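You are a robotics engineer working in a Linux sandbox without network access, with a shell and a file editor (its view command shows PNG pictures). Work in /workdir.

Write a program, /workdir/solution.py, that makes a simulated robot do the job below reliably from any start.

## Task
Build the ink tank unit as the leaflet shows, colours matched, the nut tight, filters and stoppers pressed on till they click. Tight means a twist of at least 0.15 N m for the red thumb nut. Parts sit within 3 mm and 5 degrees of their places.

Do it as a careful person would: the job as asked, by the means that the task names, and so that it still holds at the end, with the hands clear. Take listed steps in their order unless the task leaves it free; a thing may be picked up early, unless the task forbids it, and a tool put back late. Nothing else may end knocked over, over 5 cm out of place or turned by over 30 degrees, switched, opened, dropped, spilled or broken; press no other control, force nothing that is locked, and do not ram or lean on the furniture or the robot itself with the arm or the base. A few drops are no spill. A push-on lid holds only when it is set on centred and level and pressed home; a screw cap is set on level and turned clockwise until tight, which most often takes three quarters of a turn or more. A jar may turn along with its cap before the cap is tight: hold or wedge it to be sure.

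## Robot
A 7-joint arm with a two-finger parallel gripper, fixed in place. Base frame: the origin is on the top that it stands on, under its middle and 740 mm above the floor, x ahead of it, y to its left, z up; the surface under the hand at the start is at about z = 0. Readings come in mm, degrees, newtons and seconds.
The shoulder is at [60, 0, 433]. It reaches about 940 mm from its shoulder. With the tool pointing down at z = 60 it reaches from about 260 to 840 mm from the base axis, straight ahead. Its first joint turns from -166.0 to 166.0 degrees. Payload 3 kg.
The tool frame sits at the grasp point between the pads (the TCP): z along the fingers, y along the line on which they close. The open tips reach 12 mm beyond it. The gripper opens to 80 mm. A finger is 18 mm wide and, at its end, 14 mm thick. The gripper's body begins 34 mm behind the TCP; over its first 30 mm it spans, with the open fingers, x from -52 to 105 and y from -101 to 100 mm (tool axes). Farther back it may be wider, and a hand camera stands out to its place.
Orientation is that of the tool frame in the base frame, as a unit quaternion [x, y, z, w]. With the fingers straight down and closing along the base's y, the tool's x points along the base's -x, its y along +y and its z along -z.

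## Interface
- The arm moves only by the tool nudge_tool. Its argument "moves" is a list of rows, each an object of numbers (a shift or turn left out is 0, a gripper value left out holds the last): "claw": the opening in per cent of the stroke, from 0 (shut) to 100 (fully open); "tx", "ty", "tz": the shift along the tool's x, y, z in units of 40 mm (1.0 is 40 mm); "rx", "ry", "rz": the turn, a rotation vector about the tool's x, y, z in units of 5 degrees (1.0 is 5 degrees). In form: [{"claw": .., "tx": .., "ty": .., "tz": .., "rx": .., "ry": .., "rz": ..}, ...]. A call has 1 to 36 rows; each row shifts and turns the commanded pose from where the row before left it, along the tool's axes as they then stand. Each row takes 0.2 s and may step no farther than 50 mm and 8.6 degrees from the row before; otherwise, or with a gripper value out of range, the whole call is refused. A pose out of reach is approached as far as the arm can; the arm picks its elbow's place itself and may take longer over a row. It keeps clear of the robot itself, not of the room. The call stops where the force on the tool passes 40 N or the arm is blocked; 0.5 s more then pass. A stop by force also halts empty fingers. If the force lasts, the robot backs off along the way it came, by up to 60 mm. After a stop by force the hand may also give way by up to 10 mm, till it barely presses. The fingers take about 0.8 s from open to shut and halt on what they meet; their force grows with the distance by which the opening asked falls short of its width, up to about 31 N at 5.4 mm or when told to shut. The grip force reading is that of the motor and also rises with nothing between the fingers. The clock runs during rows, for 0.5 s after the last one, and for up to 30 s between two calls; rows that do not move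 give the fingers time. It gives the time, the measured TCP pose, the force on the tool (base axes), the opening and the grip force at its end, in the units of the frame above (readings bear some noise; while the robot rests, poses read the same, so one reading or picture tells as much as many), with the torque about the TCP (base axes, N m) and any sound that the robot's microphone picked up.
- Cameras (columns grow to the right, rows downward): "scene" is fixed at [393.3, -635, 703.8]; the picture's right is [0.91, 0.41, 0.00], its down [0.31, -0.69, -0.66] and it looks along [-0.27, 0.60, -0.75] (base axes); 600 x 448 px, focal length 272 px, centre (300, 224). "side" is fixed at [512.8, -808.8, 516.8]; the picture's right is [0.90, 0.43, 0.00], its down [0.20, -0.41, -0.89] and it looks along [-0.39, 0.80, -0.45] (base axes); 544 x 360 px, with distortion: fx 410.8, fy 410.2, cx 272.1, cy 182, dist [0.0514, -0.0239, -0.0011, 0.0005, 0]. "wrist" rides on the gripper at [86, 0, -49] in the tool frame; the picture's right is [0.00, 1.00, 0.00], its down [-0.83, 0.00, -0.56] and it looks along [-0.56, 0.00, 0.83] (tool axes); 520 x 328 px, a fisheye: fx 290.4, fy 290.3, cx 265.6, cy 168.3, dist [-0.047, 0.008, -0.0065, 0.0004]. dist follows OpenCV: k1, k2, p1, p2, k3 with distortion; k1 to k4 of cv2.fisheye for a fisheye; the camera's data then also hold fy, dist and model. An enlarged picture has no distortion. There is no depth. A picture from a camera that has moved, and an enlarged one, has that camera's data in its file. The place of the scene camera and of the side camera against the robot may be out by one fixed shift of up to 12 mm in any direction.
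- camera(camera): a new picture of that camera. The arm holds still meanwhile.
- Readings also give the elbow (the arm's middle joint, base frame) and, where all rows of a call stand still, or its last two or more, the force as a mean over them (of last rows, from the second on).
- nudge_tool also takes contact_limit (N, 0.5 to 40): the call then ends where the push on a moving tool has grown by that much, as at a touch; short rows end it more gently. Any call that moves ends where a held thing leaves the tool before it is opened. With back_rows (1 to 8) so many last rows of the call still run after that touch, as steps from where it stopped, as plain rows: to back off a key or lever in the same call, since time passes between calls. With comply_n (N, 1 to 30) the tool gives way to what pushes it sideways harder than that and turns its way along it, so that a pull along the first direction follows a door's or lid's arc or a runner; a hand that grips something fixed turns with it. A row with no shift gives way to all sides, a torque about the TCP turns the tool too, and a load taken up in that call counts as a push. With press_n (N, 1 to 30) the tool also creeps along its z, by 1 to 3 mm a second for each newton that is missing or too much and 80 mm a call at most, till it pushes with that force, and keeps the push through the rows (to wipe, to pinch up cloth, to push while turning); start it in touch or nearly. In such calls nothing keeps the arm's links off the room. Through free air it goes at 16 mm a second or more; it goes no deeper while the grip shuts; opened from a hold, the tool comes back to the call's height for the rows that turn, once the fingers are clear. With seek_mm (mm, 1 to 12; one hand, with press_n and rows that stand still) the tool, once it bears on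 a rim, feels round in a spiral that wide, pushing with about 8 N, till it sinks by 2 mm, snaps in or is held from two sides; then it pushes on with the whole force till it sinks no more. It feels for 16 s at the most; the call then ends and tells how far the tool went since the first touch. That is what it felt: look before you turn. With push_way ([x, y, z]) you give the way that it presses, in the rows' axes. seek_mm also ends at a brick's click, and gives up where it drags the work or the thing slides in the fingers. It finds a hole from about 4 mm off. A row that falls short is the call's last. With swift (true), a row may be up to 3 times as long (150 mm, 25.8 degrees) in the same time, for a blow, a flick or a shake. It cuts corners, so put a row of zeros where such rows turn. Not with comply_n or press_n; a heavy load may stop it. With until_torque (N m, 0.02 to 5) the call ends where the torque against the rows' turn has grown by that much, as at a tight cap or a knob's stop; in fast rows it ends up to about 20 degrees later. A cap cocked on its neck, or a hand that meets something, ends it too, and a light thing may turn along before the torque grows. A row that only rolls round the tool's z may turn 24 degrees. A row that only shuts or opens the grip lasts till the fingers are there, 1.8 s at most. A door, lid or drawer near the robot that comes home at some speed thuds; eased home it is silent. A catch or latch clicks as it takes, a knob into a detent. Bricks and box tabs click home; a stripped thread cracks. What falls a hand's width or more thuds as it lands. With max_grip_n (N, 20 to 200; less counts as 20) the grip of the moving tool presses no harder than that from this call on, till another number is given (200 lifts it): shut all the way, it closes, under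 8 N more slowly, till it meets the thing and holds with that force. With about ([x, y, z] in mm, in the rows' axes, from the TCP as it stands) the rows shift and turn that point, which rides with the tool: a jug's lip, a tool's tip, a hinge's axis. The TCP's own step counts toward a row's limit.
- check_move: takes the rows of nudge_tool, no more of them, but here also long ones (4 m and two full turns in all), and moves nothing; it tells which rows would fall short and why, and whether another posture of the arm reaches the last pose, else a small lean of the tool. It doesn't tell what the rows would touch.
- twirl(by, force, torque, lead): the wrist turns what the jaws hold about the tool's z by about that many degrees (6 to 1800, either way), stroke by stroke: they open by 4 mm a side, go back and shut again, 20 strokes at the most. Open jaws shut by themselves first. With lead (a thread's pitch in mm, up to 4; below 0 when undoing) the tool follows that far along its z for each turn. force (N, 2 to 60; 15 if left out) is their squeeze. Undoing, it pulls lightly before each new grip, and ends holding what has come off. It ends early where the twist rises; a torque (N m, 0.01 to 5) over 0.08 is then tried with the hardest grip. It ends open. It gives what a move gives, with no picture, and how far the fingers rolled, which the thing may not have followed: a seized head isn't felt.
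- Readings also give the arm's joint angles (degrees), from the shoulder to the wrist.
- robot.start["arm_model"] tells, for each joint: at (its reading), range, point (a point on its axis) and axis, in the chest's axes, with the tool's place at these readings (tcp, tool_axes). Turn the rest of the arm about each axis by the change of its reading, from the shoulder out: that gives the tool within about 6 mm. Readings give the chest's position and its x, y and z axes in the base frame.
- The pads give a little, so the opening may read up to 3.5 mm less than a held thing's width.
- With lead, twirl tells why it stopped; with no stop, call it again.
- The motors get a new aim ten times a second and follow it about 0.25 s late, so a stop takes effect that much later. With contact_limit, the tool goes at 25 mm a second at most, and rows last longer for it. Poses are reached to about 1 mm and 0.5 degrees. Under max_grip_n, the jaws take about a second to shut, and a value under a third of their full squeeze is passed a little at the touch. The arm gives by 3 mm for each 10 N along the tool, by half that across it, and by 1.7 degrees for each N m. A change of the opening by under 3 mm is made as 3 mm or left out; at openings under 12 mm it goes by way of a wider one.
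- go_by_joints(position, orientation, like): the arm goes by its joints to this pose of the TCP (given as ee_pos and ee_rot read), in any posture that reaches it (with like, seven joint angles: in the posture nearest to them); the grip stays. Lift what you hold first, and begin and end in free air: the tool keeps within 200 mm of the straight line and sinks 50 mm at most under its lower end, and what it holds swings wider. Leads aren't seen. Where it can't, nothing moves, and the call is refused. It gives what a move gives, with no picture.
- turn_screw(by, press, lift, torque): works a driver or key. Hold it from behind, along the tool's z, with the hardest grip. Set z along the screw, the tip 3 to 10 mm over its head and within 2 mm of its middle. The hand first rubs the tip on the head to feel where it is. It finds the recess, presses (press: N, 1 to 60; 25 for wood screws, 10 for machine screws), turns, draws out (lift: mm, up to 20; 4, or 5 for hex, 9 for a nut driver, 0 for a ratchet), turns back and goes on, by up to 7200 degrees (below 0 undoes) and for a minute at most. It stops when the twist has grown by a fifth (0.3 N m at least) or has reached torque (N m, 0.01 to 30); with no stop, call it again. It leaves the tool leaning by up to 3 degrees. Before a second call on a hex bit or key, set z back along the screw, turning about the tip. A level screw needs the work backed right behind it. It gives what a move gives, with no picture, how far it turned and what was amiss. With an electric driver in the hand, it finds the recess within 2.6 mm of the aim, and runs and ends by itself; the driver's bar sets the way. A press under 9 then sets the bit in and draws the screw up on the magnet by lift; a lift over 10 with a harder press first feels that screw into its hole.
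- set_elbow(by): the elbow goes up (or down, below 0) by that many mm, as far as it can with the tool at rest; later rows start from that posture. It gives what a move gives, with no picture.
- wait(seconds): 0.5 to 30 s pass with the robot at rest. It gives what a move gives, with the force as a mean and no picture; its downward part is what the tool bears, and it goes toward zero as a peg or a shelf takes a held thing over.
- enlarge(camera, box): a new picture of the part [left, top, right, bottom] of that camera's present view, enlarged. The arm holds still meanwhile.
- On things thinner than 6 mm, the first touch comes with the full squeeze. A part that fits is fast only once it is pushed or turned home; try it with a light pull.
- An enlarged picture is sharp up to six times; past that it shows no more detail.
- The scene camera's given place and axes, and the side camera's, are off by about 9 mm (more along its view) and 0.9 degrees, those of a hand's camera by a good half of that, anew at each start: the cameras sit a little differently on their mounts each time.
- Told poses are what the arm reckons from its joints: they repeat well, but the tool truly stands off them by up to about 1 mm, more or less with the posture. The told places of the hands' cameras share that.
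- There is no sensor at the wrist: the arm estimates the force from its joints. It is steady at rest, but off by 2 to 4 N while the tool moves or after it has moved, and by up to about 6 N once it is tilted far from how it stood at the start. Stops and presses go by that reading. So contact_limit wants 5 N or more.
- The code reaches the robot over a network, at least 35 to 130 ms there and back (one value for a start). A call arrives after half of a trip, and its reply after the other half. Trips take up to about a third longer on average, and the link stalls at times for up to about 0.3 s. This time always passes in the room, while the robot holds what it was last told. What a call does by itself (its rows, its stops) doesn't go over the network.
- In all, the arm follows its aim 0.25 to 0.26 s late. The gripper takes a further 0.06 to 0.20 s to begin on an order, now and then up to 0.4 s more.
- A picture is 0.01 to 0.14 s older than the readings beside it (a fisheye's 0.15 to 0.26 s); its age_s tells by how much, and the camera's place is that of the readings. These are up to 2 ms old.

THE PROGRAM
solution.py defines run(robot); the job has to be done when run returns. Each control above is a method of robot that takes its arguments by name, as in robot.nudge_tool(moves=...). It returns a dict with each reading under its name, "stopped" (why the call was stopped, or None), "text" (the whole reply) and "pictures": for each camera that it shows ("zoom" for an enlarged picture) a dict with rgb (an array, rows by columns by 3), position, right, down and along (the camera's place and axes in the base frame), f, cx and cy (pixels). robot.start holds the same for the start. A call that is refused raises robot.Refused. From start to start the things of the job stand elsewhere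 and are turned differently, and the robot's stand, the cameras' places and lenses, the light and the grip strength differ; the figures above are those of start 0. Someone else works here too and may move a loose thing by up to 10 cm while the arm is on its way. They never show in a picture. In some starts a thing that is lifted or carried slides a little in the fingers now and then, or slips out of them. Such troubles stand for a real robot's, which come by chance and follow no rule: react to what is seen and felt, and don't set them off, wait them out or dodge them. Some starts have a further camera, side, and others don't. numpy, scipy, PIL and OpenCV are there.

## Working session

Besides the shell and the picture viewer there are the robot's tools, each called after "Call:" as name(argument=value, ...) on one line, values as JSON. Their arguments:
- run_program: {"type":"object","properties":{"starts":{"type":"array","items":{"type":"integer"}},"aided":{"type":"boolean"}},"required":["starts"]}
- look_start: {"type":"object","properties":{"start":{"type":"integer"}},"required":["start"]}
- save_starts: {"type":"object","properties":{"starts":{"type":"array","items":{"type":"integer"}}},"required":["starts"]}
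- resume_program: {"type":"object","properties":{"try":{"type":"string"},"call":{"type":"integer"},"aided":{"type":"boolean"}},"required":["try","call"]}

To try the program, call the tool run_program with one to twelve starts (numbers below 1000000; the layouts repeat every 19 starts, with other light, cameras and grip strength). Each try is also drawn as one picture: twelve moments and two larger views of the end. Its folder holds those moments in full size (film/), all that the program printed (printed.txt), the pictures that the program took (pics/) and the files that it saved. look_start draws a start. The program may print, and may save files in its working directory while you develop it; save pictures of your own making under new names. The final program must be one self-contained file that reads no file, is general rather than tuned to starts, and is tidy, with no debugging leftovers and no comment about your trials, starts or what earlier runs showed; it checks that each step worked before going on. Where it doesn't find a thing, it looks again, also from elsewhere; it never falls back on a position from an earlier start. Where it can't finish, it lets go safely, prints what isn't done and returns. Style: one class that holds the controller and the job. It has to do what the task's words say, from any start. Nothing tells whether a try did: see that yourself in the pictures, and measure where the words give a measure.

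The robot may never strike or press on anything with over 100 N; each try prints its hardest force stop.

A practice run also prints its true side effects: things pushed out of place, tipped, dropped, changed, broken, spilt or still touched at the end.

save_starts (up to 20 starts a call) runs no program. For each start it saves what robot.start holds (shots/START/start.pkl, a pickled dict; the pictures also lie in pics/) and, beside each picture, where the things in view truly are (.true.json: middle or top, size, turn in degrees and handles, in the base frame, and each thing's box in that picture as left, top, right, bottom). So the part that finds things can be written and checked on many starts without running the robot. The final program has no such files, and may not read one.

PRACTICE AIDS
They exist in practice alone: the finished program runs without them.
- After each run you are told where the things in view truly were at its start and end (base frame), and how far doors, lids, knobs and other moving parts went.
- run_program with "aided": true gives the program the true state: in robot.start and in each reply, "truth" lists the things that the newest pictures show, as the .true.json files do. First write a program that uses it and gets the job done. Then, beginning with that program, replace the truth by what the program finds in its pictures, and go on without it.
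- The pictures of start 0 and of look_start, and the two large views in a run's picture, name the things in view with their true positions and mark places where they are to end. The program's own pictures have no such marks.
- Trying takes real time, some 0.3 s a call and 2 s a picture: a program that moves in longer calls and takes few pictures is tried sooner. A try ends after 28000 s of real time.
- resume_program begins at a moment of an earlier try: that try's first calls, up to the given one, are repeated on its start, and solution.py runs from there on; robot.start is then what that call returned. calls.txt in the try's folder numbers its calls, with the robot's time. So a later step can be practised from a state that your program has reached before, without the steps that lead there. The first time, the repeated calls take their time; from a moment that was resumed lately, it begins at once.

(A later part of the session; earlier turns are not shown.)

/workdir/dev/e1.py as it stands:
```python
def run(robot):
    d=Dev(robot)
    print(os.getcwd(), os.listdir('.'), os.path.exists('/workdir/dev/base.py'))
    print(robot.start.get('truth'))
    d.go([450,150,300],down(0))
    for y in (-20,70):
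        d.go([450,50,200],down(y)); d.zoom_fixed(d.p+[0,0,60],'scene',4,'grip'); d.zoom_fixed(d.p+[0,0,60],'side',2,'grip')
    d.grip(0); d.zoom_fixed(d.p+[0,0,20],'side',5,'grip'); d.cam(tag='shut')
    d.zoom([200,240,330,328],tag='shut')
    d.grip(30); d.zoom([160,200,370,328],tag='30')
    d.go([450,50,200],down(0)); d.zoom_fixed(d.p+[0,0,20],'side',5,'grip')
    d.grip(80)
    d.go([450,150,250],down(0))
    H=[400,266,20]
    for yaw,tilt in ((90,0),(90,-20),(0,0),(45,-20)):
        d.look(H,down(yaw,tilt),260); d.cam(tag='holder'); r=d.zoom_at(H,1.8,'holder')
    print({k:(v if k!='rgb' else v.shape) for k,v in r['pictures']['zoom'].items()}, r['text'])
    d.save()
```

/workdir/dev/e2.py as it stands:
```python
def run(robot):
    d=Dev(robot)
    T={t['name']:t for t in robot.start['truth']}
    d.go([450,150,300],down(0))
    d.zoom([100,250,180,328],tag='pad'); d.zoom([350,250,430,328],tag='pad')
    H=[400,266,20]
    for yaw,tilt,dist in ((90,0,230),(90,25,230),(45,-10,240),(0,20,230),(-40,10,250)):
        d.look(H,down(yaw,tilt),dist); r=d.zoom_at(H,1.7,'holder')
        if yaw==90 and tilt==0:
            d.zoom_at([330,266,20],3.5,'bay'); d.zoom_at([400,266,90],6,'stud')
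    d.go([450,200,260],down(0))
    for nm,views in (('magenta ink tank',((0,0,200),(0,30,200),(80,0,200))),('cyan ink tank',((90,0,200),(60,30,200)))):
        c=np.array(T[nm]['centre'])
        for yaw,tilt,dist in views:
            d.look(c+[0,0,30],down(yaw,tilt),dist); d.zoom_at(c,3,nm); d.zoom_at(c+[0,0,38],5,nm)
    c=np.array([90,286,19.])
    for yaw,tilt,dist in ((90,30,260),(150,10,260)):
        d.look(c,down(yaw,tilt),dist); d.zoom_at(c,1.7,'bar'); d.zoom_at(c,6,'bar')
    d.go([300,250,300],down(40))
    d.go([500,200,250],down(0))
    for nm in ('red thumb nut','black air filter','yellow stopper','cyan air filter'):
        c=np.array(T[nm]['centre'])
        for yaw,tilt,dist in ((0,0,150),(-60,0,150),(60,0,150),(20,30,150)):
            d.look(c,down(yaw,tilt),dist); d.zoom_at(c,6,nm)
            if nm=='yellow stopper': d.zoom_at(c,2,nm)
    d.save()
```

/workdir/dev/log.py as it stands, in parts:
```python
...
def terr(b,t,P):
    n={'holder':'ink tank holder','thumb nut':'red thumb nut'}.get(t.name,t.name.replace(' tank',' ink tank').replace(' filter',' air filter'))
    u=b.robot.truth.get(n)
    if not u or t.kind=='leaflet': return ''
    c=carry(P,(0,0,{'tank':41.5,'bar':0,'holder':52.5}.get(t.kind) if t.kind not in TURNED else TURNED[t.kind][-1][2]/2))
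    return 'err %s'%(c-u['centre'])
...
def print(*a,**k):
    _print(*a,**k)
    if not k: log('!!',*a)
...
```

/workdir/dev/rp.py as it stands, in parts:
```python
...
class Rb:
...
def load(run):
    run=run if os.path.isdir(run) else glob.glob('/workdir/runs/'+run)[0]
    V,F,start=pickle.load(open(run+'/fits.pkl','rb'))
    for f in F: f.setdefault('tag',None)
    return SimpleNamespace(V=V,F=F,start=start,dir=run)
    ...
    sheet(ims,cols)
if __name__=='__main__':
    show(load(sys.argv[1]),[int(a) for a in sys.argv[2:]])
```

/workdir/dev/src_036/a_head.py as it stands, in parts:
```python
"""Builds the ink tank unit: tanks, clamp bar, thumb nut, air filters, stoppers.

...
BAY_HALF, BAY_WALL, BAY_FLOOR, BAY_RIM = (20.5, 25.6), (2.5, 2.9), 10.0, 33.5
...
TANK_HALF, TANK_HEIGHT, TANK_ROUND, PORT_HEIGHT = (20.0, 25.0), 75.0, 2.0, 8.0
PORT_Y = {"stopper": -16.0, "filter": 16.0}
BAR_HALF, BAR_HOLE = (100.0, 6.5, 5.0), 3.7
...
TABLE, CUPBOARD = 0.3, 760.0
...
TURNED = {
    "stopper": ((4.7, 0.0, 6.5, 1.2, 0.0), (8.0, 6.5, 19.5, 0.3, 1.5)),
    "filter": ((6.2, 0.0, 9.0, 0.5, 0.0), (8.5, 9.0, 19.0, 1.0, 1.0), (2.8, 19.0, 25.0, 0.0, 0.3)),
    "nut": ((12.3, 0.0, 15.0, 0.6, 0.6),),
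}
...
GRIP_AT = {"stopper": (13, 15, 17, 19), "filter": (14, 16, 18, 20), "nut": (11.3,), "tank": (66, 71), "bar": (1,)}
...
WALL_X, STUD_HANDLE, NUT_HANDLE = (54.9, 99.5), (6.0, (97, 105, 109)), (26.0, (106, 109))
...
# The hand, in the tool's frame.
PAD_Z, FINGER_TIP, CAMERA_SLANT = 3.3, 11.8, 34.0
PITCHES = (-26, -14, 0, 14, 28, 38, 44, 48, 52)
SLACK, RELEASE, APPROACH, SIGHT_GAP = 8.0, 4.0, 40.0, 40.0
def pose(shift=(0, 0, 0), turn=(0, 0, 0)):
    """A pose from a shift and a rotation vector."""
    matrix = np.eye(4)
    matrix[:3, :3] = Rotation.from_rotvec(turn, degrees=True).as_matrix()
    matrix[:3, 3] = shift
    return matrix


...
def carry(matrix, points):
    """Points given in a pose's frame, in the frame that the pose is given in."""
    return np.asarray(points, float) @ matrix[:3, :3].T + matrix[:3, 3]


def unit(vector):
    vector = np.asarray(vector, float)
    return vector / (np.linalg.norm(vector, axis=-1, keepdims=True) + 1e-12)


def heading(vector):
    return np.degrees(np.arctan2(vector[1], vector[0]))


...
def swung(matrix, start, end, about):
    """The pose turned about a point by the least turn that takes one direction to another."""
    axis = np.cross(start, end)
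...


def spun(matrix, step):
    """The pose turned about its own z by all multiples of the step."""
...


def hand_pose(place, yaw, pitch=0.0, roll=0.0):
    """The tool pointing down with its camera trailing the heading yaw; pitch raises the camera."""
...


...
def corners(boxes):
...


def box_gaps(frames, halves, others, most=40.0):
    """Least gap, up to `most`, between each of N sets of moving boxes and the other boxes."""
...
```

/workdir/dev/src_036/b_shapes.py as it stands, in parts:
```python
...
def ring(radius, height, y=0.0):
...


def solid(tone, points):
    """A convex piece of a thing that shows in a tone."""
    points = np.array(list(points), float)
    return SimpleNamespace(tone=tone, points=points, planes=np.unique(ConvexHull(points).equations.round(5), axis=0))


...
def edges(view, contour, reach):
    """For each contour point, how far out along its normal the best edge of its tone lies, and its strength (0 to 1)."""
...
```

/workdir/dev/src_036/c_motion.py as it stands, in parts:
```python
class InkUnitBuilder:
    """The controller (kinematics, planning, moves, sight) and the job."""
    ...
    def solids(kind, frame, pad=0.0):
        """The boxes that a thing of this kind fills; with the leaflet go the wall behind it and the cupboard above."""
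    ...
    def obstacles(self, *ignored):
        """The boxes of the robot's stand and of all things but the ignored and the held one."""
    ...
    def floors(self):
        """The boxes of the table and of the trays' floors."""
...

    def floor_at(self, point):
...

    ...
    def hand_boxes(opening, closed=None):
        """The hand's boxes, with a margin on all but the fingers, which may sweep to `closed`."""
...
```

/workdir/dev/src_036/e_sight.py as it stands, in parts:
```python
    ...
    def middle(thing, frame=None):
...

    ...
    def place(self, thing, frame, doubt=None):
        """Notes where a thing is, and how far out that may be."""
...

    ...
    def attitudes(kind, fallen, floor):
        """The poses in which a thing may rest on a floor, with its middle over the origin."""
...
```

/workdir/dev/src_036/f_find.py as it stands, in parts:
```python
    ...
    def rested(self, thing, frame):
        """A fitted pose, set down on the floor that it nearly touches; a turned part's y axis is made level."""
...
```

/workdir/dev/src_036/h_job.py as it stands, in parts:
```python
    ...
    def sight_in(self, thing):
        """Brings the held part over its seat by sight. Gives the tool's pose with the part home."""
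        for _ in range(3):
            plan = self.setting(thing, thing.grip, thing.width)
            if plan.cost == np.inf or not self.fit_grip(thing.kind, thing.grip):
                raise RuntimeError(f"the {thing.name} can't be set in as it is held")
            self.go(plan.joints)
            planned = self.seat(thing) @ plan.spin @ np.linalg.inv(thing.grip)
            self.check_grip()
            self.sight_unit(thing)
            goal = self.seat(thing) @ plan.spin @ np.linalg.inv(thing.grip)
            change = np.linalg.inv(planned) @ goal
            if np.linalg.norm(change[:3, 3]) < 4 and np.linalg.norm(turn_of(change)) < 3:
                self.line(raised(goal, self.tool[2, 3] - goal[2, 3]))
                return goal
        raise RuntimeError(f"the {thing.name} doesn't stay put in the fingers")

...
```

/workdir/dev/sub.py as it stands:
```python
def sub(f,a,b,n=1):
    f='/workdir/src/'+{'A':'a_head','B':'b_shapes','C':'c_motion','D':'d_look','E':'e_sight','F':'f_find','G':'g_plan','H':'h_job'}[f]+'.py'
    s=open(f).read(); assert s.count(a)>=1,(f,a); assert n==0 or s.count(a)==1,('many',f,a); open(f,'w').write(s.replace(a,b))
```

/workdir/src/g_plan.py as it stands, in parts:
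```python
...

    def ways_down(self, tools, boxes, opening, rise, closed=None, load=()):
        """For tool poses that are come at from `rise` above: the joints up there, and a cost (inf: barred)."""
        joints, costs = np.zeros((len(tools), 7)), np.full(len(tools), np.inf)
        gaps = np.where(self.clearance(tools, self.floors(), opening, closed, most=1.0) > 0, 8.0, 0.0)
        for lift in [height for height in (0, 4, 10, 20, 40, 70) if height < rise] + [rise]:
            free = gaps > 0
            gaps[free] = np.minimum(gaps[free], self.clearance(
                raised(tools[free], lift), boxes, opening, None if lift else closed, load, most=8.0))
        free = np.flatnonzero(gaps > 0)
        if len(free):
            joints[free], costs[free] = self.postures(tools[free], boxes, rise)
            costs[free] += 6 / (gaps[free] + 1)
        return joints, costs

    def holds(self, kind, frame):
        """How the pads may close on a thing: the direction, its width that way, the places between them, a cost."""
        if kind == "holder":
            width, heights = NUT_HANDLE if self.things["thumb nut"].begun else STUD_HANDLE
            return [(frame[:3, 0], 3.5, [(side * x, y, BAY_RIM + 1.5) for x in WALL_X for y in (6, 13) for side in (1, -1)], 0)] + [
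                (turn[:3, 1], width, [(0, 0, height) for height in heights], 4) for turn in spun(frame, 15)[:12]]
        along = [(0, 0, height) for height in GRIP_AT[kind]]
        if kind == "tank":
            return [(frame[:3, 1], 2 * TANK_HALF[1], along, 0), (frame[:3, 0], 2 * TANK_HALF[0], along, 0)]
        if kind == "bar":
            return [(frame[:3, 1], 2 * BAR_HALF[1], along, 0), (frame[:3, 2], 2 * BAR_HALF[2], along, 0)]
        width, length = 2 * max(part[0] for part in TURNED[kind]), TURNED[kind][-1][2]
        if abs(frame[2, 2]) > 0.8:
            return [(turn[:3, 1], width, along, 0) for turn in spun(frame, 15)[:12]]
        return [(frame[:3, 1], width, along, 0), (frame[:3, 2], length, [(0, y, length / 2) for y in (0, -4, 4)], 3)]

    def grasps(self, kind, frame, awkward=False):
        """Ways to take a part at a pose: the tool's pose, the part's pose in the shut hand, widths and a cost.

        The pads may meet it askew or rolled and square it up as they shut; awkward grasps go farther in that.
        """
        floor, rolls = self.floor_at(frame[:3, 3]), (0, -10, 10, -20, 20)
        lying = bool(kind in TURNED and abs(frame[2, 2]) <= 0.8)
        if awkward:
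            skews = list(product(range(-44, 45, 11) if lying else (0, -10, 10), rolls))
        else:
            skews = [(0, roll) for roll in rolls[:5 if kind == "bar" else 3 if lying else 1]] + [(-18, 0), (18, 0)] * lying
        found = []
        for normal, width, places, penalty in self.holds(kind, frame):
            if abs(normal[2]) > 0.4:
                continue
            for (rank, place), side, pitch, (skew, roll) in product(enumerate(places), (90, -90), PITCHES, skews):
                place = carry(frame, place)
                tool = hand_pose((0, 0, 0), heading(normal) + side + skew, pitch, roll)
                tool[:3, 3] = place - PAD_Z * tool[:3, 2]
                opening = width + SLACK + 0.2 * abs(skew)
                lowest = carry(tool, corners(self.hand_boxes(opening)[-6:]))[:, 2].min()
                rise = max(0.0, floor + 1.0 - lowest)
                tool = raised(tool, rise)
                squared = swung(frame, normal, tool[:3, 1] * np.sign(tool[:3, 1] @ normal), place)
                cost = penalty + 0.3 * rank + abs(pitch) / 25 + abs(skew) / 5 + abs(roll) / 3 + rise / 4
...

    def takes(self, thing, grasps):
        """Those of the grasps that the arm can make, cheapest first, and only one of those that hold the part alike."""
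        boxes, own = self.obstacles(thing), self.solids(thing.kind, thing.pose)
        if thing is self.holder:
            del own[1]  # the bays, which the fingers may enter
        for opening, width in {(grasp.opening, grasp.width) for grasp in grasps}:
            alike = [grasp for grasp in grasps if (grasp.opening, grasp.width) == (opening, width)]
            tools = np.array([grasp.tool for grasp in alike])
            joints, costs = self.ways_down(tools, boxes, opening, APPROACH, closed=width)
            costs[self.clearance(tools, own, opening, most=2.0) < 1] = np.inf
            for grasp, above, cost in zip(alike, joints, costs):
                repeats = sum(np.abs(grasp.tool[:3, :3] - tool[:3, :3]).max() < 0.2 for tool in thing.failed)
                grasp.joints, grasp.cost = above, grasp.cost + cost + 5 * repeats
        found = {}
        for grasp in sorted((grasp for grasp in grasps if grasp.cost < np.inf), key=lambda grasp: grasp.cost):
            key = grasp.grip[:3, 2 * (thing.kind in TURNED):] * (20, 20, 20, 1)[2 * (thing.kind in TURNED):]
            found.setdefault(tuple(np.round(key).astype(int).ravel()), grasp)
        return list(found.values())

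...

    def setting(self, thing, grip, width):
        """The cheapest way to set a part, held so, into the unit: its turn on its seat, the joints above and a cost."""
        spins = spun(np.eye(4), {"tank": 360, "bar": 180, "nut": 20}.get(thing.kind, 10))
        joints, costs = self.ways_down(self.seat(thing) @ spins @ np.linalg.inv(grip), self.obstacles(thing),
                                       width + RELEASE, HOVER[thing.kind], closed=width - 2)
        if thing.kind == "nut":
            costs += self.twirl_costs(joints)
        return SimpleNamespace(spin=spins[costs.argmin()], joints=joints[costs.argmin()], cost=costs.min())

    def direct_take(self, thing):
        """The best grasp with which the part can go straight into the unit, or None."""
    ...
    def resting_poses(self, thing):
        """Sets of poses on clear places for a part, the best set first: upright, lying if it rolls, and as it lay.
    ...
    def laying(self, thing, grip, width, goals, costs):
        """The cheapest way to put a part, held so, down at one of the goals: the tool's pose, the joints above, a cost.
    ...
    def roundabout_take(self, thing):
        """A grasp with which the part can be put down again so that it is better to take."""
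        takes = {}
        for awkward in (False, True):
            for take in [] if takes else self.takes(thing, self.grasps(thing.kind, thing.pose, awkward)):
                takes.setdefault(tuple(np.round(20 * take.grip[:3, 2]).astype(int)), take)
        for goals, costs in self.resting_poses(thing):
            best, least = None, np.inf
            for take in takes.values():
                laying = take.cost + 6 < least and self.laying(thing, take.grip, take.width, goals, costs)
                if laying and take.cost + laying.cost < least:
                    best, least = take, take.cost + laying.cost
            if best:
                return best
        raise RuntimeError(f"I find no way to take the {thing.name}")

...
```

```bash
cd /workdir && sed -n '410,434p' runs/036_start18/log.txt | cut -c1-200; grep -n "" runs/036_start18/log.txt | sed -n '509,$p' | cut -c1-200 | grep -v "examine .* tray" | grep -v "check_grip\|sight_unit\|RECOVER\|lower left\|fit.* examine" | head -70
```

```text
  take261 cost 14.7 w 16 tool z [-0.08, 0.63, -0.78] at [727.8 209.5  25.4] part in hand [ 8.1 -1.2 20.4] 0.3s
  fit262 close_on yellow stopper share 0.82 ev 3.1 moved [ 0.   0.6 -0. ] [-0. -0.  0.] err [-0.4  0.7  0.3]
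   #561 nudge_tool {'contact_limit': 7.0} [728.  210.4  25.2] F [-2.   0.9  1.7] gap 23.9   
  lower left 0.0
   #562 nudge_tool {} [728.  210.3  25.2] F [-1.9  0.8  1.7] gap 13.9   
!! Trouble with the yellow stopper: the yellow stopper can't be set in as it is held.
  RECOVER
   #570 nudge_tool {'contact_limit': 7.0} [635.6 348.4  25.2] F [ 2.6 -2.6  0.7] gap 13.9  stopped in row 17: the force on the tool changed by as much as was asked 
  lower left 4.1
  laid
== yellow stopper call 572 t 1082 cpu 135
  sight263 examine yellow stopper ['0.94/5.8', '0.94/5.8', '0.39/-0.1'] [640.4 341.9  13. ] axis [-0.5  0.9  0. ] err [ 0.1 -0.1 -1. ] 0.3s
  fit264 examine yellow stopper share 0.91 ev 5.5 moved [-0.2 -0.1 -0. ] [ 0.   0.  -0.1] err [-0.1 -0.2  0.3]
  fit265 examine fittings tray share 0.00 ev -0.0 moved [0. 0. 0.] [ 0. -0. -0.] 
  fit266 examine tank tray share 0.00 ev -0.0 moved [0. 0. 0.] [-0. -0.  0.] 
  take267 cost 6.1 w 16 tool z [0.31, -0.53, -0.79] at [635.2 350.5  22. ] part in hand [11.9  0.  19. ] 0.3s
  fit268 close_on yellow stopper share 0.73 ev 2.4 moved [ 0.2 -0.4 -0. ] [ 0.   0.  -0.1] err [ 0.1 -0.6  0.3]
   #584 nudge_tool {'contact_limit': 7.0} [635.5 349.8  21.6] F [ 2.2 -1.6  2. ] gap 23.9   
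  lower left 0.0
   #585 nudge_tool {} [635.5 349.8  21.6] F [ 2.  -1.4  2.1] gap 14.3   
!! Trouble with the yellow stopper: the yellow stopper can't be set in as it is held.
  RECOVER
   #591 nudge_tool {'contact_limit': 7.0} [635.7 350.2  21.7] F [ 0.6 -3.3  2.1] gap 14.3  stopped in row 16: the force on the tool changed by as much as was asked 
  lower left 4.1
  laid
509:   #724 nudge_tool {'contact_limit': 7.0} [743.4 143.   23.5] F [0.4 0.9 0.6] gap 23.9   
511:   #725 nudge_tool {} [743.3 142.8  23.7] F [1.  0.8 0.7] gap 13.9   
512:   #732 nudge_tool {'contact_limit': 7.0} [592.4 381.   23.4] F [ 0.2 -0.8  2.9] gap 13.9  stopped in row 17: the force on the tool changed by as much as was asked 
514:  laid
515:== yellow stopper call 734 t 1346 cpu 165
516:  sight314 examine yellow stopper ['0.94/5.7', '0.93/5.7', '0.57/1.8'] [647.5 330.6  13.2] axis [-0.5  0.9  0. ] err [ 0.2 -0.4 -0.8] 0.3s
520:  take318 None 0.2s
521:  take319 cost 12.8 w 16 tool z [0.17, -0.67, -0.72] at [645.6 334.5  21.8] part in hand [ 5.8 -0.  16. ] 1.8s
522:  fit320 close_on yellow stopper share 0.76 ev 2.7 moved [ 0.4 -0.1 -0. ] [0.  0.  0.1] err [ 0.2 -0.6  0.3]
523:   #749 nudge_tool {'contact_limit': 7.0} [646.4 334.5  22. ] F [ 0.4 -3.4  1.9] gap 27.0   
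525:   #750 nudge_tool {} [646.5 334.5  22.1] F [ 0.5 -3.3  2.2] gap 16.4   
526:   #758 nudge_tool {'contact_limit': 7.0} [160.4 393.6  22.7] F [ 1.6 -3.2  1.2] gap 14.6  stopped in row 16: the force on the tool changed by as much as was asked 
528:  laid
529:== yellow stopper call 760 t 1389 cpu 168
530:  sight321 examine yellow stopper ['0.92/5.1', '0.86/4.5', '0.44/0.4'] [160.1 388.9  17. ] axis [ 0. -0.  1.] err [ 0.1 -0.1 -0.3] 0.4s
534:  take325 cost 3.4 w 16 tool z [-0.0, 0.0, -1.0] at [160.1 388.9  28.6] part in hand [-0.  -0.  22.3] 1.3s
535:  fit326 close_on yellow stopper share 0.87 ev 3.3 moved [ 0.4 -0.2 -0. ] [ 0.  0. -0.] err [ 0.5 -0.3  0. ]
536:   #773 nudge_tool {'contact_limit': 7.0} [160.7 388.2  28.6] F [0.9 0.6 1.4] gap 24.5   
538:   #774 nudge_tool {} [160.5 388.3  28.7] F [ 0.9 -0.8 -0.1] gap 14.3   
547:   #790 nudge_tool {'contact_limit': 7.0} [430.3 242.8 114.4] F [-0.3 -0.2  1.7] gap 14.9   
549:   #791 nudge_tool {'contact_limit': 7.0} [430.6 243.5 110.1] F [0.8 1.1 1.2] gap 14.9  stopped in row 6: the force on the tool changed by as much as was asked 
551:   #792 nudge_tool {'press_n': 28.0, 'seek_mm': 3} [430.7 244.  109. ] F [ 1.5 -1.3  0. ] gap 14.9  the tool went since the first touch: [-0.3, 0.2, -1.2] | heard: snap | stopped in row 10: it san
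552:  set_on done
553:== cyan stopper call 794 t 1439 cpu 172
554:  sight335 examine cyan stopper ['0.94/5.8', '0.94/5.8', '0.44/0.4'] [710.4 166.4  13. ] axis [-0.8 -0.6  0. ] err [ 0.4  0.1 -1. ] 0.3s
558:  take339 cost 15.5 w 16 tool z [0.59, 0.19, -0.79] at [701.6 161.   22. ] part in hand [11.9 -0.  19. ] 0.4s
559:  fit340 close_on cyan stopper share 0.71 ev 2.3 moved [ 0.2  0.4 -0. ] [-0.  0. -0.] err [0.3 0.4 0.3]
560:   #809 nudge_tool {'contact_limit': 7.0} [702.2 162.3  21.7] F [0.2 0.  2.3] gap 27.9   
562:   #810 nudge_tool {} [702.2 162.4  21.7] F [0.2 0.  2.4] gap 16.4   
563:!! Trouble with the cyan stopper: the cyan stopper can't be set in as it is held.
565:   #819 nudge_tool {'contact_limit': 7.0} [641.8 304.8  21.7] F [ 1.7 -2.3  1.1] gap 16.1  stopped in row 17: the force on the tool changed by as much as was asked 
567:  laid
568:== cyan stopper call 821 t 1484 cpu 174
569:  sight341 examine cyan stopper ['0.92/5.6', '0.92/5.6', '0.91/5.6'] [639.5 295.3  12.7] axis [-0.1  1.  -0. ] err [-0.3  0.1 -1.3] 0.4s
573:  take345 cost 7.0 w 16 tool z [0.06, -0.61, -0.79] at [638.8 305.1  22. ] part in hand [11.9  0.  19. ] 0.3s
574:  fit346 close_on cyan stopper share 0.72 ev 2.4 moved [ 0.2 -0.2 -0. ] [0.  0.  0.1] err [ 0.1 -0.3  0.3]
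575:   #833 nudge_tool {'contact_limit': 7.0} [638.5 304.8  21.7] F [ 2.6 -3.6  1.8] gap 24.2   
577:   #834 nudge_tool {} [638.7 304.9  21.9] F [ 2.7 -4.   1.9] gap 13.9   
591:   #846 nudge_tool {'contact_limit': 7.0} [321.7 258.  113.1] F [ 3.1 -2.6  1.8] gap 14.6  stopped in row 11: the force on the tool changed by as much as was asked 
593:   #847 nudge_tool {'press_n': 28.0, 'seek_mm': 3} [321.3 257.2 106.8] F [ 3.2 -2.9  3.1] gap 14.6  the tool went since the first touch: [-0.3, -0.9, -6.3] | heard: snap | stopped in row 10: it sa
594:  set_on done
595:== magenta stopper call 849 t 1527 cpu 176
596:  sight360 examine magenta stopper ['0.91/5.0', '0.87/4.6', '0.37/-0.3'] [599.7 383.2  16.4] axis [-0. -0.  1.] err [-0.3  0.2 -0.9] 0.3s
600:  take364 cost 3.0 w 16 tool z [0.0, 0.0, -1.0] at [599.7 383.   28.6] part in hand [-0.  -0.  22.3] 1.4s
601:  fit365 close_on magenta stopper share 0.85 ev 3.2 moved [ 0.1 -0.2 -0. ] [ 0. -0.  0.] err [-0.2 -0.1  0. ]
602:   #863 nudge_tool {'contact_limit': 7.0} [599.8 382.4  27.5] F [0.5 0.4 1.8] gap 23.6   
604:   #864 nudge_tool {} [599.9 382.6  28.3] F [0.3 0.9 1.5] gap 14.3   
609:   #875 nudge_tool {'contact_limit': 7.0} [366.3 247.2 114.2] F [ 1.3 -0.1  0.7] gap 14.6   
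611:   #876 nudge_tool {'contact_limit': 7.0} [366.7 246.3 113.9] F [1.  0.4 2.1] gap 14.6  stopped in row 4: the force on the tool changed by as much as was asked 
613:   #877 nudge_tool {'press_n': 28.0, 'seek_mm': 3} [366.4 246.8 108.6] F [-0.6 -1.8  1.8] gap 14.6  the tool went since the first touch: [-0.1, 0.3, -4.4] | heard: snap | stopped in row 9: it sank
614:  set_on done
616:!! The ink tank unit is built.
617:end t 1575 cpu 179 calls 883
```

```bash
cd /workdir && cat > dev/lay.py <<'E'
"""offline worlds from truth"""
import sys,json,time; sys.path.insert(0,'/workdir/dev')
from rp import *
def truth(s):
    T={}
    for f in glob.glob('/workdir/shots/%d/pics/*.true.json'%s):
        d=json.load(open(f))
        for t in (d if isinstance(d,list) else d.get('things',d)): T[t['name']]=t
    return T
def world(s,sign=-1):
    r=Rb(); r.start=pickle.load(open('/workdir/shots/%d/start.pkl'%s,'rb')); b=InkUnitBuilder(r); T=truth(s)
    h=T['ink tank holder']; H=pose((*h['centre'][:2],TABLE),(0,0,h['yaw'])); b.place(b.holder,H,.5); b.home=H
    b.place(b.leaflet,H@pose((0,225,0)),4.); b.place(b.trays[0],H@pose((290,40,0)),1.); b.place(b.trays[1],H@pose((-290,40,0)),1.)
    for t in b.things.values():
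        if t.pose is not None: continue
        n={'thumb nut':'red thumb nut'}.get(t.name,t.name.replace(' tank',' ink tank').replace(' filter',' air filter'))
        if n not in T: print('  missing',s,n); continue
        u=T[n]; c={'tank':41.5,'bar':0}.get(t.kind) if t.kind not in TURNED else TURNED[t.kind][-1][2]/2
        P=pose(u['centre'],(0,0,u['yaw']+(sign*90 if u['tilt']>30 else 0)))@pose(turn=(0,90 if u['tilt']>30 else 0,0))@pose((0,0,-c))
        b.place(t,b.rested(t,P),4.)
    places=[b.middle(t) for t in b.things.values() if t.pose is not None]+list(corners(b.floors()[1:]))+list(carry(b.leaflet.pose,[(-210,0,0),(210,0,0)]))
    b.known_ground=cv2.convexHull(np.array(places,np.float32)[:,:2].copy())
    return b
def plan(b,t):
    t0=time.time(); k=b.direct_take(t); s='direct'
    if k is None:
        try: k=b.roundabout_take(t)
        except RuntimeError as e: return None,'NONE %.1fs'%(time.time()-t0)
        for n,rests in enumerate(b.resting_poses(t)):
            L=b.laying(t,k.grip,k.width,*rests)
            if L: break
        s='set%d(%.0f)'%(n,L.cost)
    return k,'%s %.0f %.1fs'%(s,k.cost,time.time()-t0)
def seat(b,t): b.place(t,b.seat(t),.3); t.begun=t.seated=True
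if __name__=='__main__':
  for s in map(int,sys.argv[1:]):
    b=world(s); out=[]
    for t in [t for k in('tank','bar','nut','filter','stopper') for t in b.things.values() if t.kind==k]:
        if t.pose is not None:
            t.doubt=.5; r=plan(b,t)[1]
            if t.kind in PORT_Y and abs(t.pose[2,2])<.5:
                c=TURNED[t.kind][-1][2]/2; t.pose=t.pose@pose((0,0,c),(180,0,0))@pose((0,0,-c)); r+=' / '+plan(b,t)[1]
            if 'NONE' in r or 'set2' in r: out.append('%s %s: %s'%(t.name,b.middle(t)[:2],r))
        seat(b,t)
    print(s,out,flush=True)
E
(python3 dev/lay.py 0 1 2 3 4 5 6 7 8 > /tmp/l1.txt 2>&1 &) ; timeout 570 python3 dev/lay.py 9 10 11 12 13 14 15 16 17 18; cat /tmp/l1.txt
```

```text
9 []
10 ['yellow stopper [170.   11.7]: NONE 4.5s / NONE 4.5s']
  missing 11 magenta stopper
  missing 11 black stopper
11 []
12 []
13 []
14 []
15 []
16 ['yellow stopper [701.7 147.8]: NONE 2.2s / direct 11 0.5s']
17 []
18 []
0 []
1 []
2 []
3 []
4 []
5 ['magenta stopper [173.8 -99. ]: set1(7) 24 4.8s / NONE 3.9s']
6 []
7 []
8 []
```

```bash
cd /workdir && cat > /tmp/e.py <<'E'
import sys; sys.path.insert(0,'/workdir/dev')
from sub import sub
s=open('/workdir/src/g_plan.py').read()
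a=s.index('    def holds(self'); z=s.index('    def takes(self')
new='''    def holds(self, kind, frame):
        """How the pads may close on a thing.

        Each hold has the direction, the thing's width that way, good places for the pads' middle,
        points of which they must cover one, and a cost.
        """
        if kind == "holder":
            width, heights = NUT_HANDLE if self.things["thumb nut"].begun else STUD_HANDLE
            walls = [(side * x, y, BAY_RIM + 1.5) for x in WALL_X for y in (6, 13) for side in (1, -1)]
            return [(frame[:3, 0], 3.5, walls, np.subtract(walls, (0, 0, 3)), 0)] + [
                (turn[:3, 1], width, on_axis(heights), on_axis((97, 103)), 4) for turn in spun(frame, 15)[:12]]
        along = on_axis(GRIP_AT[kind])
        if kind == "tank":
            return [(frame[:3, axis], 2 * TANK_HALF[axis], along, on_axis(range(51, 72, 4)), 0) for axis in (1, 0)]
        if kind == "bar":
            return [(frame[:3, axis], 2 * BAR_HALF[axis], along, list(product((-9, 0, 9), (-2, 2), (-2, 2))), 0) for axis in (1, 2)]
        (radius, foot, top, _, _), length = max(TURNED[kind]), TURNED[kind][-1][2]
        widest, ends = on_axis(np.linspace(foot + 1.5, top - 1.5, 6)), ring(min(TURNED[kind])[0] - 1.2, length / 2)
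        if abs(frame[2, 2]) > 0.8:
            return [(turn[:3, 1], 2 * radius, along, widest, 0) for turn in spun(frame, 15)[:12]]
        return [(frame[:3, 1], 2 * radius, along, widest, 0),
                (frame[:3, 2], length, [(0, y, length / 2) for y in (0, -4, 4)], ends, 3)]

    def grasps(self, kind, frame, awkward=0):
        """Ways to take a part at a pose: the tool's pose, the part's pose in the shut hand, widths and a cost.

        The pads may meet it askew or rolled and square it up as they shut. Awkward grasps go farther in that,
        and the most awkward ones take it with the pads' edges.
        """
        floor, rolls = self.floor_at(frame[:3, 3]), (0, -10, 10, -20, 20)
        lying = bool(kind in TURNED and abs(frame[2, 2]) <= 0.8)
        if awkward:
            skews = list(product(range(-44, 45, 11) if lying else (0, -10, 10), rolls))
        else:
            skews = [(0, roll) for roll in rolls[:5 if kind == "bar" else 3 if lying else 1]] + [(-18, 0), (18, 0)] * lying
        found = []
        for normal, width, places, spots, penalty in self.holds(kind, frame):
            if abs(normal[2]) > 0.4:
                continue
            places = carry(frame, places)
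            if awkward > 1:
                places = [places[0] + way * unit(np.cross(normal, (0, 0, 1))) + (0, 0, up)
                          for way in (0, -4, 4, -8, 8, -12, 12) for up in (0, 4, 8)]
            for side, pitch, (skew, roll) in product((90, -90), PITCHES, skews):
                hand, opening = hand_pose((0, 0, 0), heading(normal) + side + skew, pitch, roll), width + SLACK + 0.2 * abs(skew)
                lowest = carry(hand, corners(self.hand_boxes(opening)[-6:]))[:, 2].min()
                square = swung(np.eye(4), normal, hand[:3, 1] * np.sign(hand[:3, 1] @ normal), (0, 0, 0))
                for rank, place in enumerate(places):
                    tool = hand.copy()
                    tool[:3, 3], square[:3, 3] = place - PAD_Z * hand[:3, 2], place - square[:3, :3] @ place
                    rise = max(0.0, floor + 1.0 - lowest - tool[2, 3])
                    tool[2, 3] += rise
                    grip = np.linalg.solve(tool, square @ frame)
                    bite = np.min(PAD_HALF - np.abs(carry(grip, spots) - (0, 0, PAD_Z))[:, ::2], axis=1).max()
                    if bite > 1.5:
                        cost = penalty + rank / len(places) + abs(pitch) / 25 + abs(skew) / 5 + abs(roll) / 3 + rise / 8 + 20 / bite ** 2
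                        found.append(SimpleNamespace(tool=tool, grip=grip, width=width, skew=abs(skew), opening=opening, cost=cost))
        return found

'''
open('/workdir/src/g_plan.py','w').write(s[:a]+new+s[z:])
sub('A','PAD_Z, FINGER_TIP, CAMERA_SLANT = 3.3, 11.8, 34.0','PAD_Z, PAD_HALF, FINGER_TIP, CAMERA_SLANT = 3.3, (8.7, 8.0), 11.8, 34.0')
sub('B','''def solid(tone''','''def on_axis(heights):
    return [(0, 0, height) for height in heights]


def solid(tone''')
sub('G','for awkward in (False, True):','for awkward in range(3):')
sub('G','''    def ways_down(self, tools, boxes, opening, rise, closed=None, load=()):''','''    def ways_down(self, tools, boxes, opening, rise, closed=None, load=(), spare=0.0):''')
sub('G','''None if lift else closed, load, most=8.0))''','''None if lift else closed, load, most=8.0) - spare)''')
sub('G','''    def setting(self, thing, grip, width):
        """The cheapest way to set a part, held so, into the unit: its turn on its seat, the joints above and a cost."""''','''    def setting(self, thing, grip, width, spare=0.4):
        """The cheapest way to set a part, held so, into the unit: its turn on its seat, the joints above and a cost."""''')
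sub('G','''HOVER[thing.kind], closed=width - 2)''','''HOVER[thing.kind], closed=width - 2, spare=spare)''')
sub('H','''plan = self.setting(thing, thing.grip, thing.width)''','''plan = self.setting(thing, thing.grip, thing.width, spare=-0.3)''')
E
python3 /tmp/e.py; cat > dev/mc.py <<'E'
"""Monte Carlo of grasp coverage"""
import sys; sys.path.insert(0,'/workdir/dev')
from lay import *
def case(seed):
    g=np.random.default_rng(seed); s=int(g.choice([0,1,2,3,4,5,6,7,8,9,10,12,13,14,15,16,17,18])); b=world(s)
    order=[t for k in('tank','bar','nut','filter','stopper') for t in b.things.values() if t.kind==k]; i=g.integers(len(order)); t=order[i]
    for u in order[:i]: seat(b,u)
    m=b.middle(t)
    for _ in range(200):
        p=m+g.random()*(g.random()<.5)*(b.seat(t)[:3,3]-m)+g.random()**.5*100*pose(turn=(0,0,360*g.random()))[:3,0]; p[2]=0
        A=b.attitudes(t.kind,True,b.floor_at(p)); P=pose(p,(0,0,g.random()*360))@A[g.integers(len(A)) if t.kind!='nut' else g.integers(2)]
        S=b.solids(t.kind,P); O=[o for o in b.obstacles(t)]
        if box_gaps(np.array([[x[0] for x in S]]),np.array([x[1] for x in S]),O)[0]>-1.5: break
    b.place(t,b.rested(t,P),.5); return s,b,t
if __name__=='__main__':
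  n=bad=0
  for seed in range(int(sys.argv[1]),int(sys.argv[2])):
    s,b,t=case(seed); k,r=plan(b,t); n+=1; bad+=k is None
    if k is None or 'set2' in r or t.kind in('tank','bar','nut') and 'set1' in r or k.cost>25: print(seed,'L',s,t.name,b.middle(t),t.pose[:3,2],'in holder',carry(np.linalg.inv(b.home),b.middle(t))[:2],r,flush=True)
  print('bad',bad,'of',n)
E
(timeout 570 python3 dev/mc.py 0 150 > /tmp/l1.txt 2>&1 &) ; timeout 200 python3 dev/lay.py 10 16 5 18; timeout 360 python3 dev/mc.py 150 250;  cat /tmp/l1.txt
```

```text
10 ['yellow stopper [170.   11.7]: NONE 5.9s / NONE 6.0s']
16 ['yellow stopper [701.7 147.8]: NONE 1.5s / direct 13 0.4s']
5 ['magenta stopper [173.8 -99. ]: NONE 4.8s / NONE 4.7s']
18 []
152 L 13 black tank [409.2 -29.   20.3] [ 1.  -0.1  0. ] in holder [ 79.  143.2] set1(7) 3 0.6s
153 L 13 black stopper [142.2 -30.2   8.3] [-0.7 -0.7  0. ] in holder [  80.2 -123.8] NONE 6.9s
162 L 9 magenta tank [479.2 373.5  20.3] [ 0.5 -0.9  0. ] in holder [ 29.2 107.5] set1(6) 2 0.7s
164 L 10 magenta tank [398.4 261.1  20.3] [1.  0.2 0. ] in holder [-11.1 132.4] set1(7) 3 0.6s
172 L 6 yellow tank [151.3 155.6  25.3] [1. 0. 0.] in holder [-105.6 -114.7] NONE 1.1s
173 L 15 cyan tank [315.8 249.   31.3] [-0.4 -0.9  0. ] in holder [-199.    49.8] set1(33) 6 2.5s
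182 L 15 yellow tank [281.  288.5  26.3] [-0.8 -0.6  0. ] in holder [-238.5   15. ] set1(6) 3 0.6s
193 L 12 magenta filter [839.3 373.1  14.8] [-0.1  1.   0. ] in holder [389.3 107.1] NONE 8.6s
194 L 17 yellow stopper [155.6  -4.8   8.8] [ 0. -0. -1.] in holder [  54.8 -110.4] NONE 14.3s
207 L 1 black tank [464.7 340.3  20.3] [0.5 0.9 0. ] in holder [-35.3 124.3] set1(6) 2 0.8s
214 L 0 magenta tank [398.1  83.2  20.3] [-0.6  0.8  0. ] in holder [-33.2 132.1] set1(7) 5 0.5s
233 L 1 magenta tank [404.9 308.8  25.3] [0.7 0.7 0. ] in holder [-95.1  92.8] NONE 1.1s
238 L 12 thumb nut [778.  349.3  18.6] [-0.2  1.   0. ] in holder [328.   83.3] set1(33) 9 1.3s
241 L 8 black tank [417.6   8.   25.3] [-0.6  0.8  0. ] in holder [ 42.  151.6] set1(33) 6 1.8s
244 L 18 magenta tank [408.2 395.6  20.3] [0.1 1.  0. ] in holder [  8.2 129.6] set1(7) 13 1.4s
245 L 18 thumb nut [610.1 331.6  18.6] [-0.4  0.9  0. ] in holder [210.1  65.6] set1(33) 2 3.1s
246 L 13 black tank [389.4 -12.6  25.3] [ 0.4 -0.9  0. ] in holder [ 62.6 123.4] set1(33) 4 1.2s
bad 5 of 100
2 L 16 black tank [387.5 383.2  25.3] [ 0.9 -0.4  0. ] in holder [-62.5 117.2] set1(32) 12 2.0s
3 L 15 magenta tank [444.3   3.5  25.3] [-0.1  1.   0. ] in holder [ 46.5 178.3] NONE 1.0s
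11 L 2 magenta tank [432.7 158.8  25.3] [-1.   0.1  0. ] in holder [-108.8  166.7] NONE 1.0s
12 L 12 black tank [478.6 402.6  25.3] [-0.7 -0.7  0. ] in holder [ 28.6 136.6] set1(33) 9 0.9s
18 L 17 thumb nut [334.4 -32.3  12.6] [-0.9 -0.4  0. ] in holder [82.3 68.4] set1(33) 8 1.2s
19 L 10 thumb nut [385.3  69.3  18.6] [-0.9  0.4  0. ] in holder [180.7 119.3] set1(33) 9 3.1s
20 L 17 black tank [383.5  98.7  20.3] [-0.6 -0.8  0. ] in holder [-48.7 117.5] set1(7) 6 0.8s
29 L 17 cyan tank [273.8 288.6  31.3] [-0.9 -0.5  0. ] in holder [-238.6    7.8] set1(33) 5 1.9s
30 L 1 black tank [488.9 384.6  20.3] [-0.1  1.   0. ] in holder [-11.1 168.6] set1(6) 3 0.8s
32 L 16 yellow tank [232.3 256.9  31.3] [-0.7 -0.7  0. ] in holder [-217.7   -9.1] set1(33) 4 0.9s
54 L 5 black tank [634.5 124.   20.3] [ 0.1 -1.   0. ] in holder [-36.4 145.3] set1(7) 4 0.8s
58 L 9 clamp bar [ 46.  265.4  19.6] [0. 0. 1.] in holder [-404.    -0.6] NONE 1.0s
65 L 3 cyan tank [253.3 396.3  26.3] [-0.8  0.6  0. ] in holder [-246.3  -12.7] NONE 1.0s
71 L 18 black tank [347.  424.6  20.3] [-1.   0.2  0. ] in holder [-53.  158.6] set1(8) 13 1.6s
75 L 12 yellow tank [335.5 161.3  25.3] [-0.3  1.   0. ] in holder [-114.5 -104.7] set1(34) 8 0.8s
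82 L 13 black stopper [154.3   5.3   8.3] [-1.  0.  0.] in holder [  44.7 -111.7] NONE 7.9s
88 L 9 yellow tank [237.5 289.4  26.3] [0.9 0.4 0. ] in holder [-212.5   23.4] set1(5) 3 0.7s
94 L 0 black tank [354.8  45.8  25.3] [-0.8 -0.6  0. ] in holder [ 4.2 88.8] set1(33) 8 2.1s
108 L 0 magenta stopper [176.4  19.6   8.3] [0.7 0.7 0. ] in holder [ 30.4 -89.6] NONE 8.3s
111 L 8 yellow tank [203.8 287.3  26.3] [-0.8 -0.6  0. ] in holder [-237.3  -62.2] set1(5) 5 0.6s
116 L 4 yellow tank [207.5 210.   26.3] [ 0.2 -1.   0. ] in holder [-192.5  -56. ] NONE 1.0s
118 L 7 black stopper [204.2 -57.2   8.3] [-0.8 -0.5  0. ] in holder [107.2 -61.8] NONE 7.1s
120 L 5 magenta stopper [ 120.5 -116.     8.3] [ 0.8 -0.6  0. ] in holder [496.7 -48.4] NONE 5.2s
125 L 8 magenta stopper [201.6  -3.1   8.3] [-0.9 -0.4  0. ] in holder [ 53.1 -64.4] NONE 9.2s
126 L 5 cyan tank [630.6 340.1  31.3] [-0.4  0.9  0. ] in holder [-186.5  -10.2] set1(33) 4 0.5s
127 L 9 cyan tank [194.2 306.5  31.3] [ 1.  -0.2  0. ] in holder [-255.8   40.5] set1(33) 4 0.9s
134 L 15 black stopper [ 176.9 -116.9   14.3] [0.4 0.9 0. ] in holder [166.9 -89.1] NONE 5.8s
136 L 18 magenta tank [456.6 388.3  25.3] [-0.9  0.5  0. ] in holder [ 56.6 122.3] set1(33) 3 0.6s
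137 L 8 yellow stopper [  91.2 -134.6    8.3] [-0.3 -0.9  0. ] in holder [ 184.6 -174.8] NONE 5.4s
141 L 7 cyan stopper [208.5 115.9   8.3] [-0.2 -1.   0. ] in holder [-65.9 -57.5] NONE 8.0s
142 L 0 cyan tank [324.2 284.7  26.3] [-0.9  0.4  0. ] in holder [-234.7   58.2] set1(6) 3 0.7s
bad 13 of 150
```

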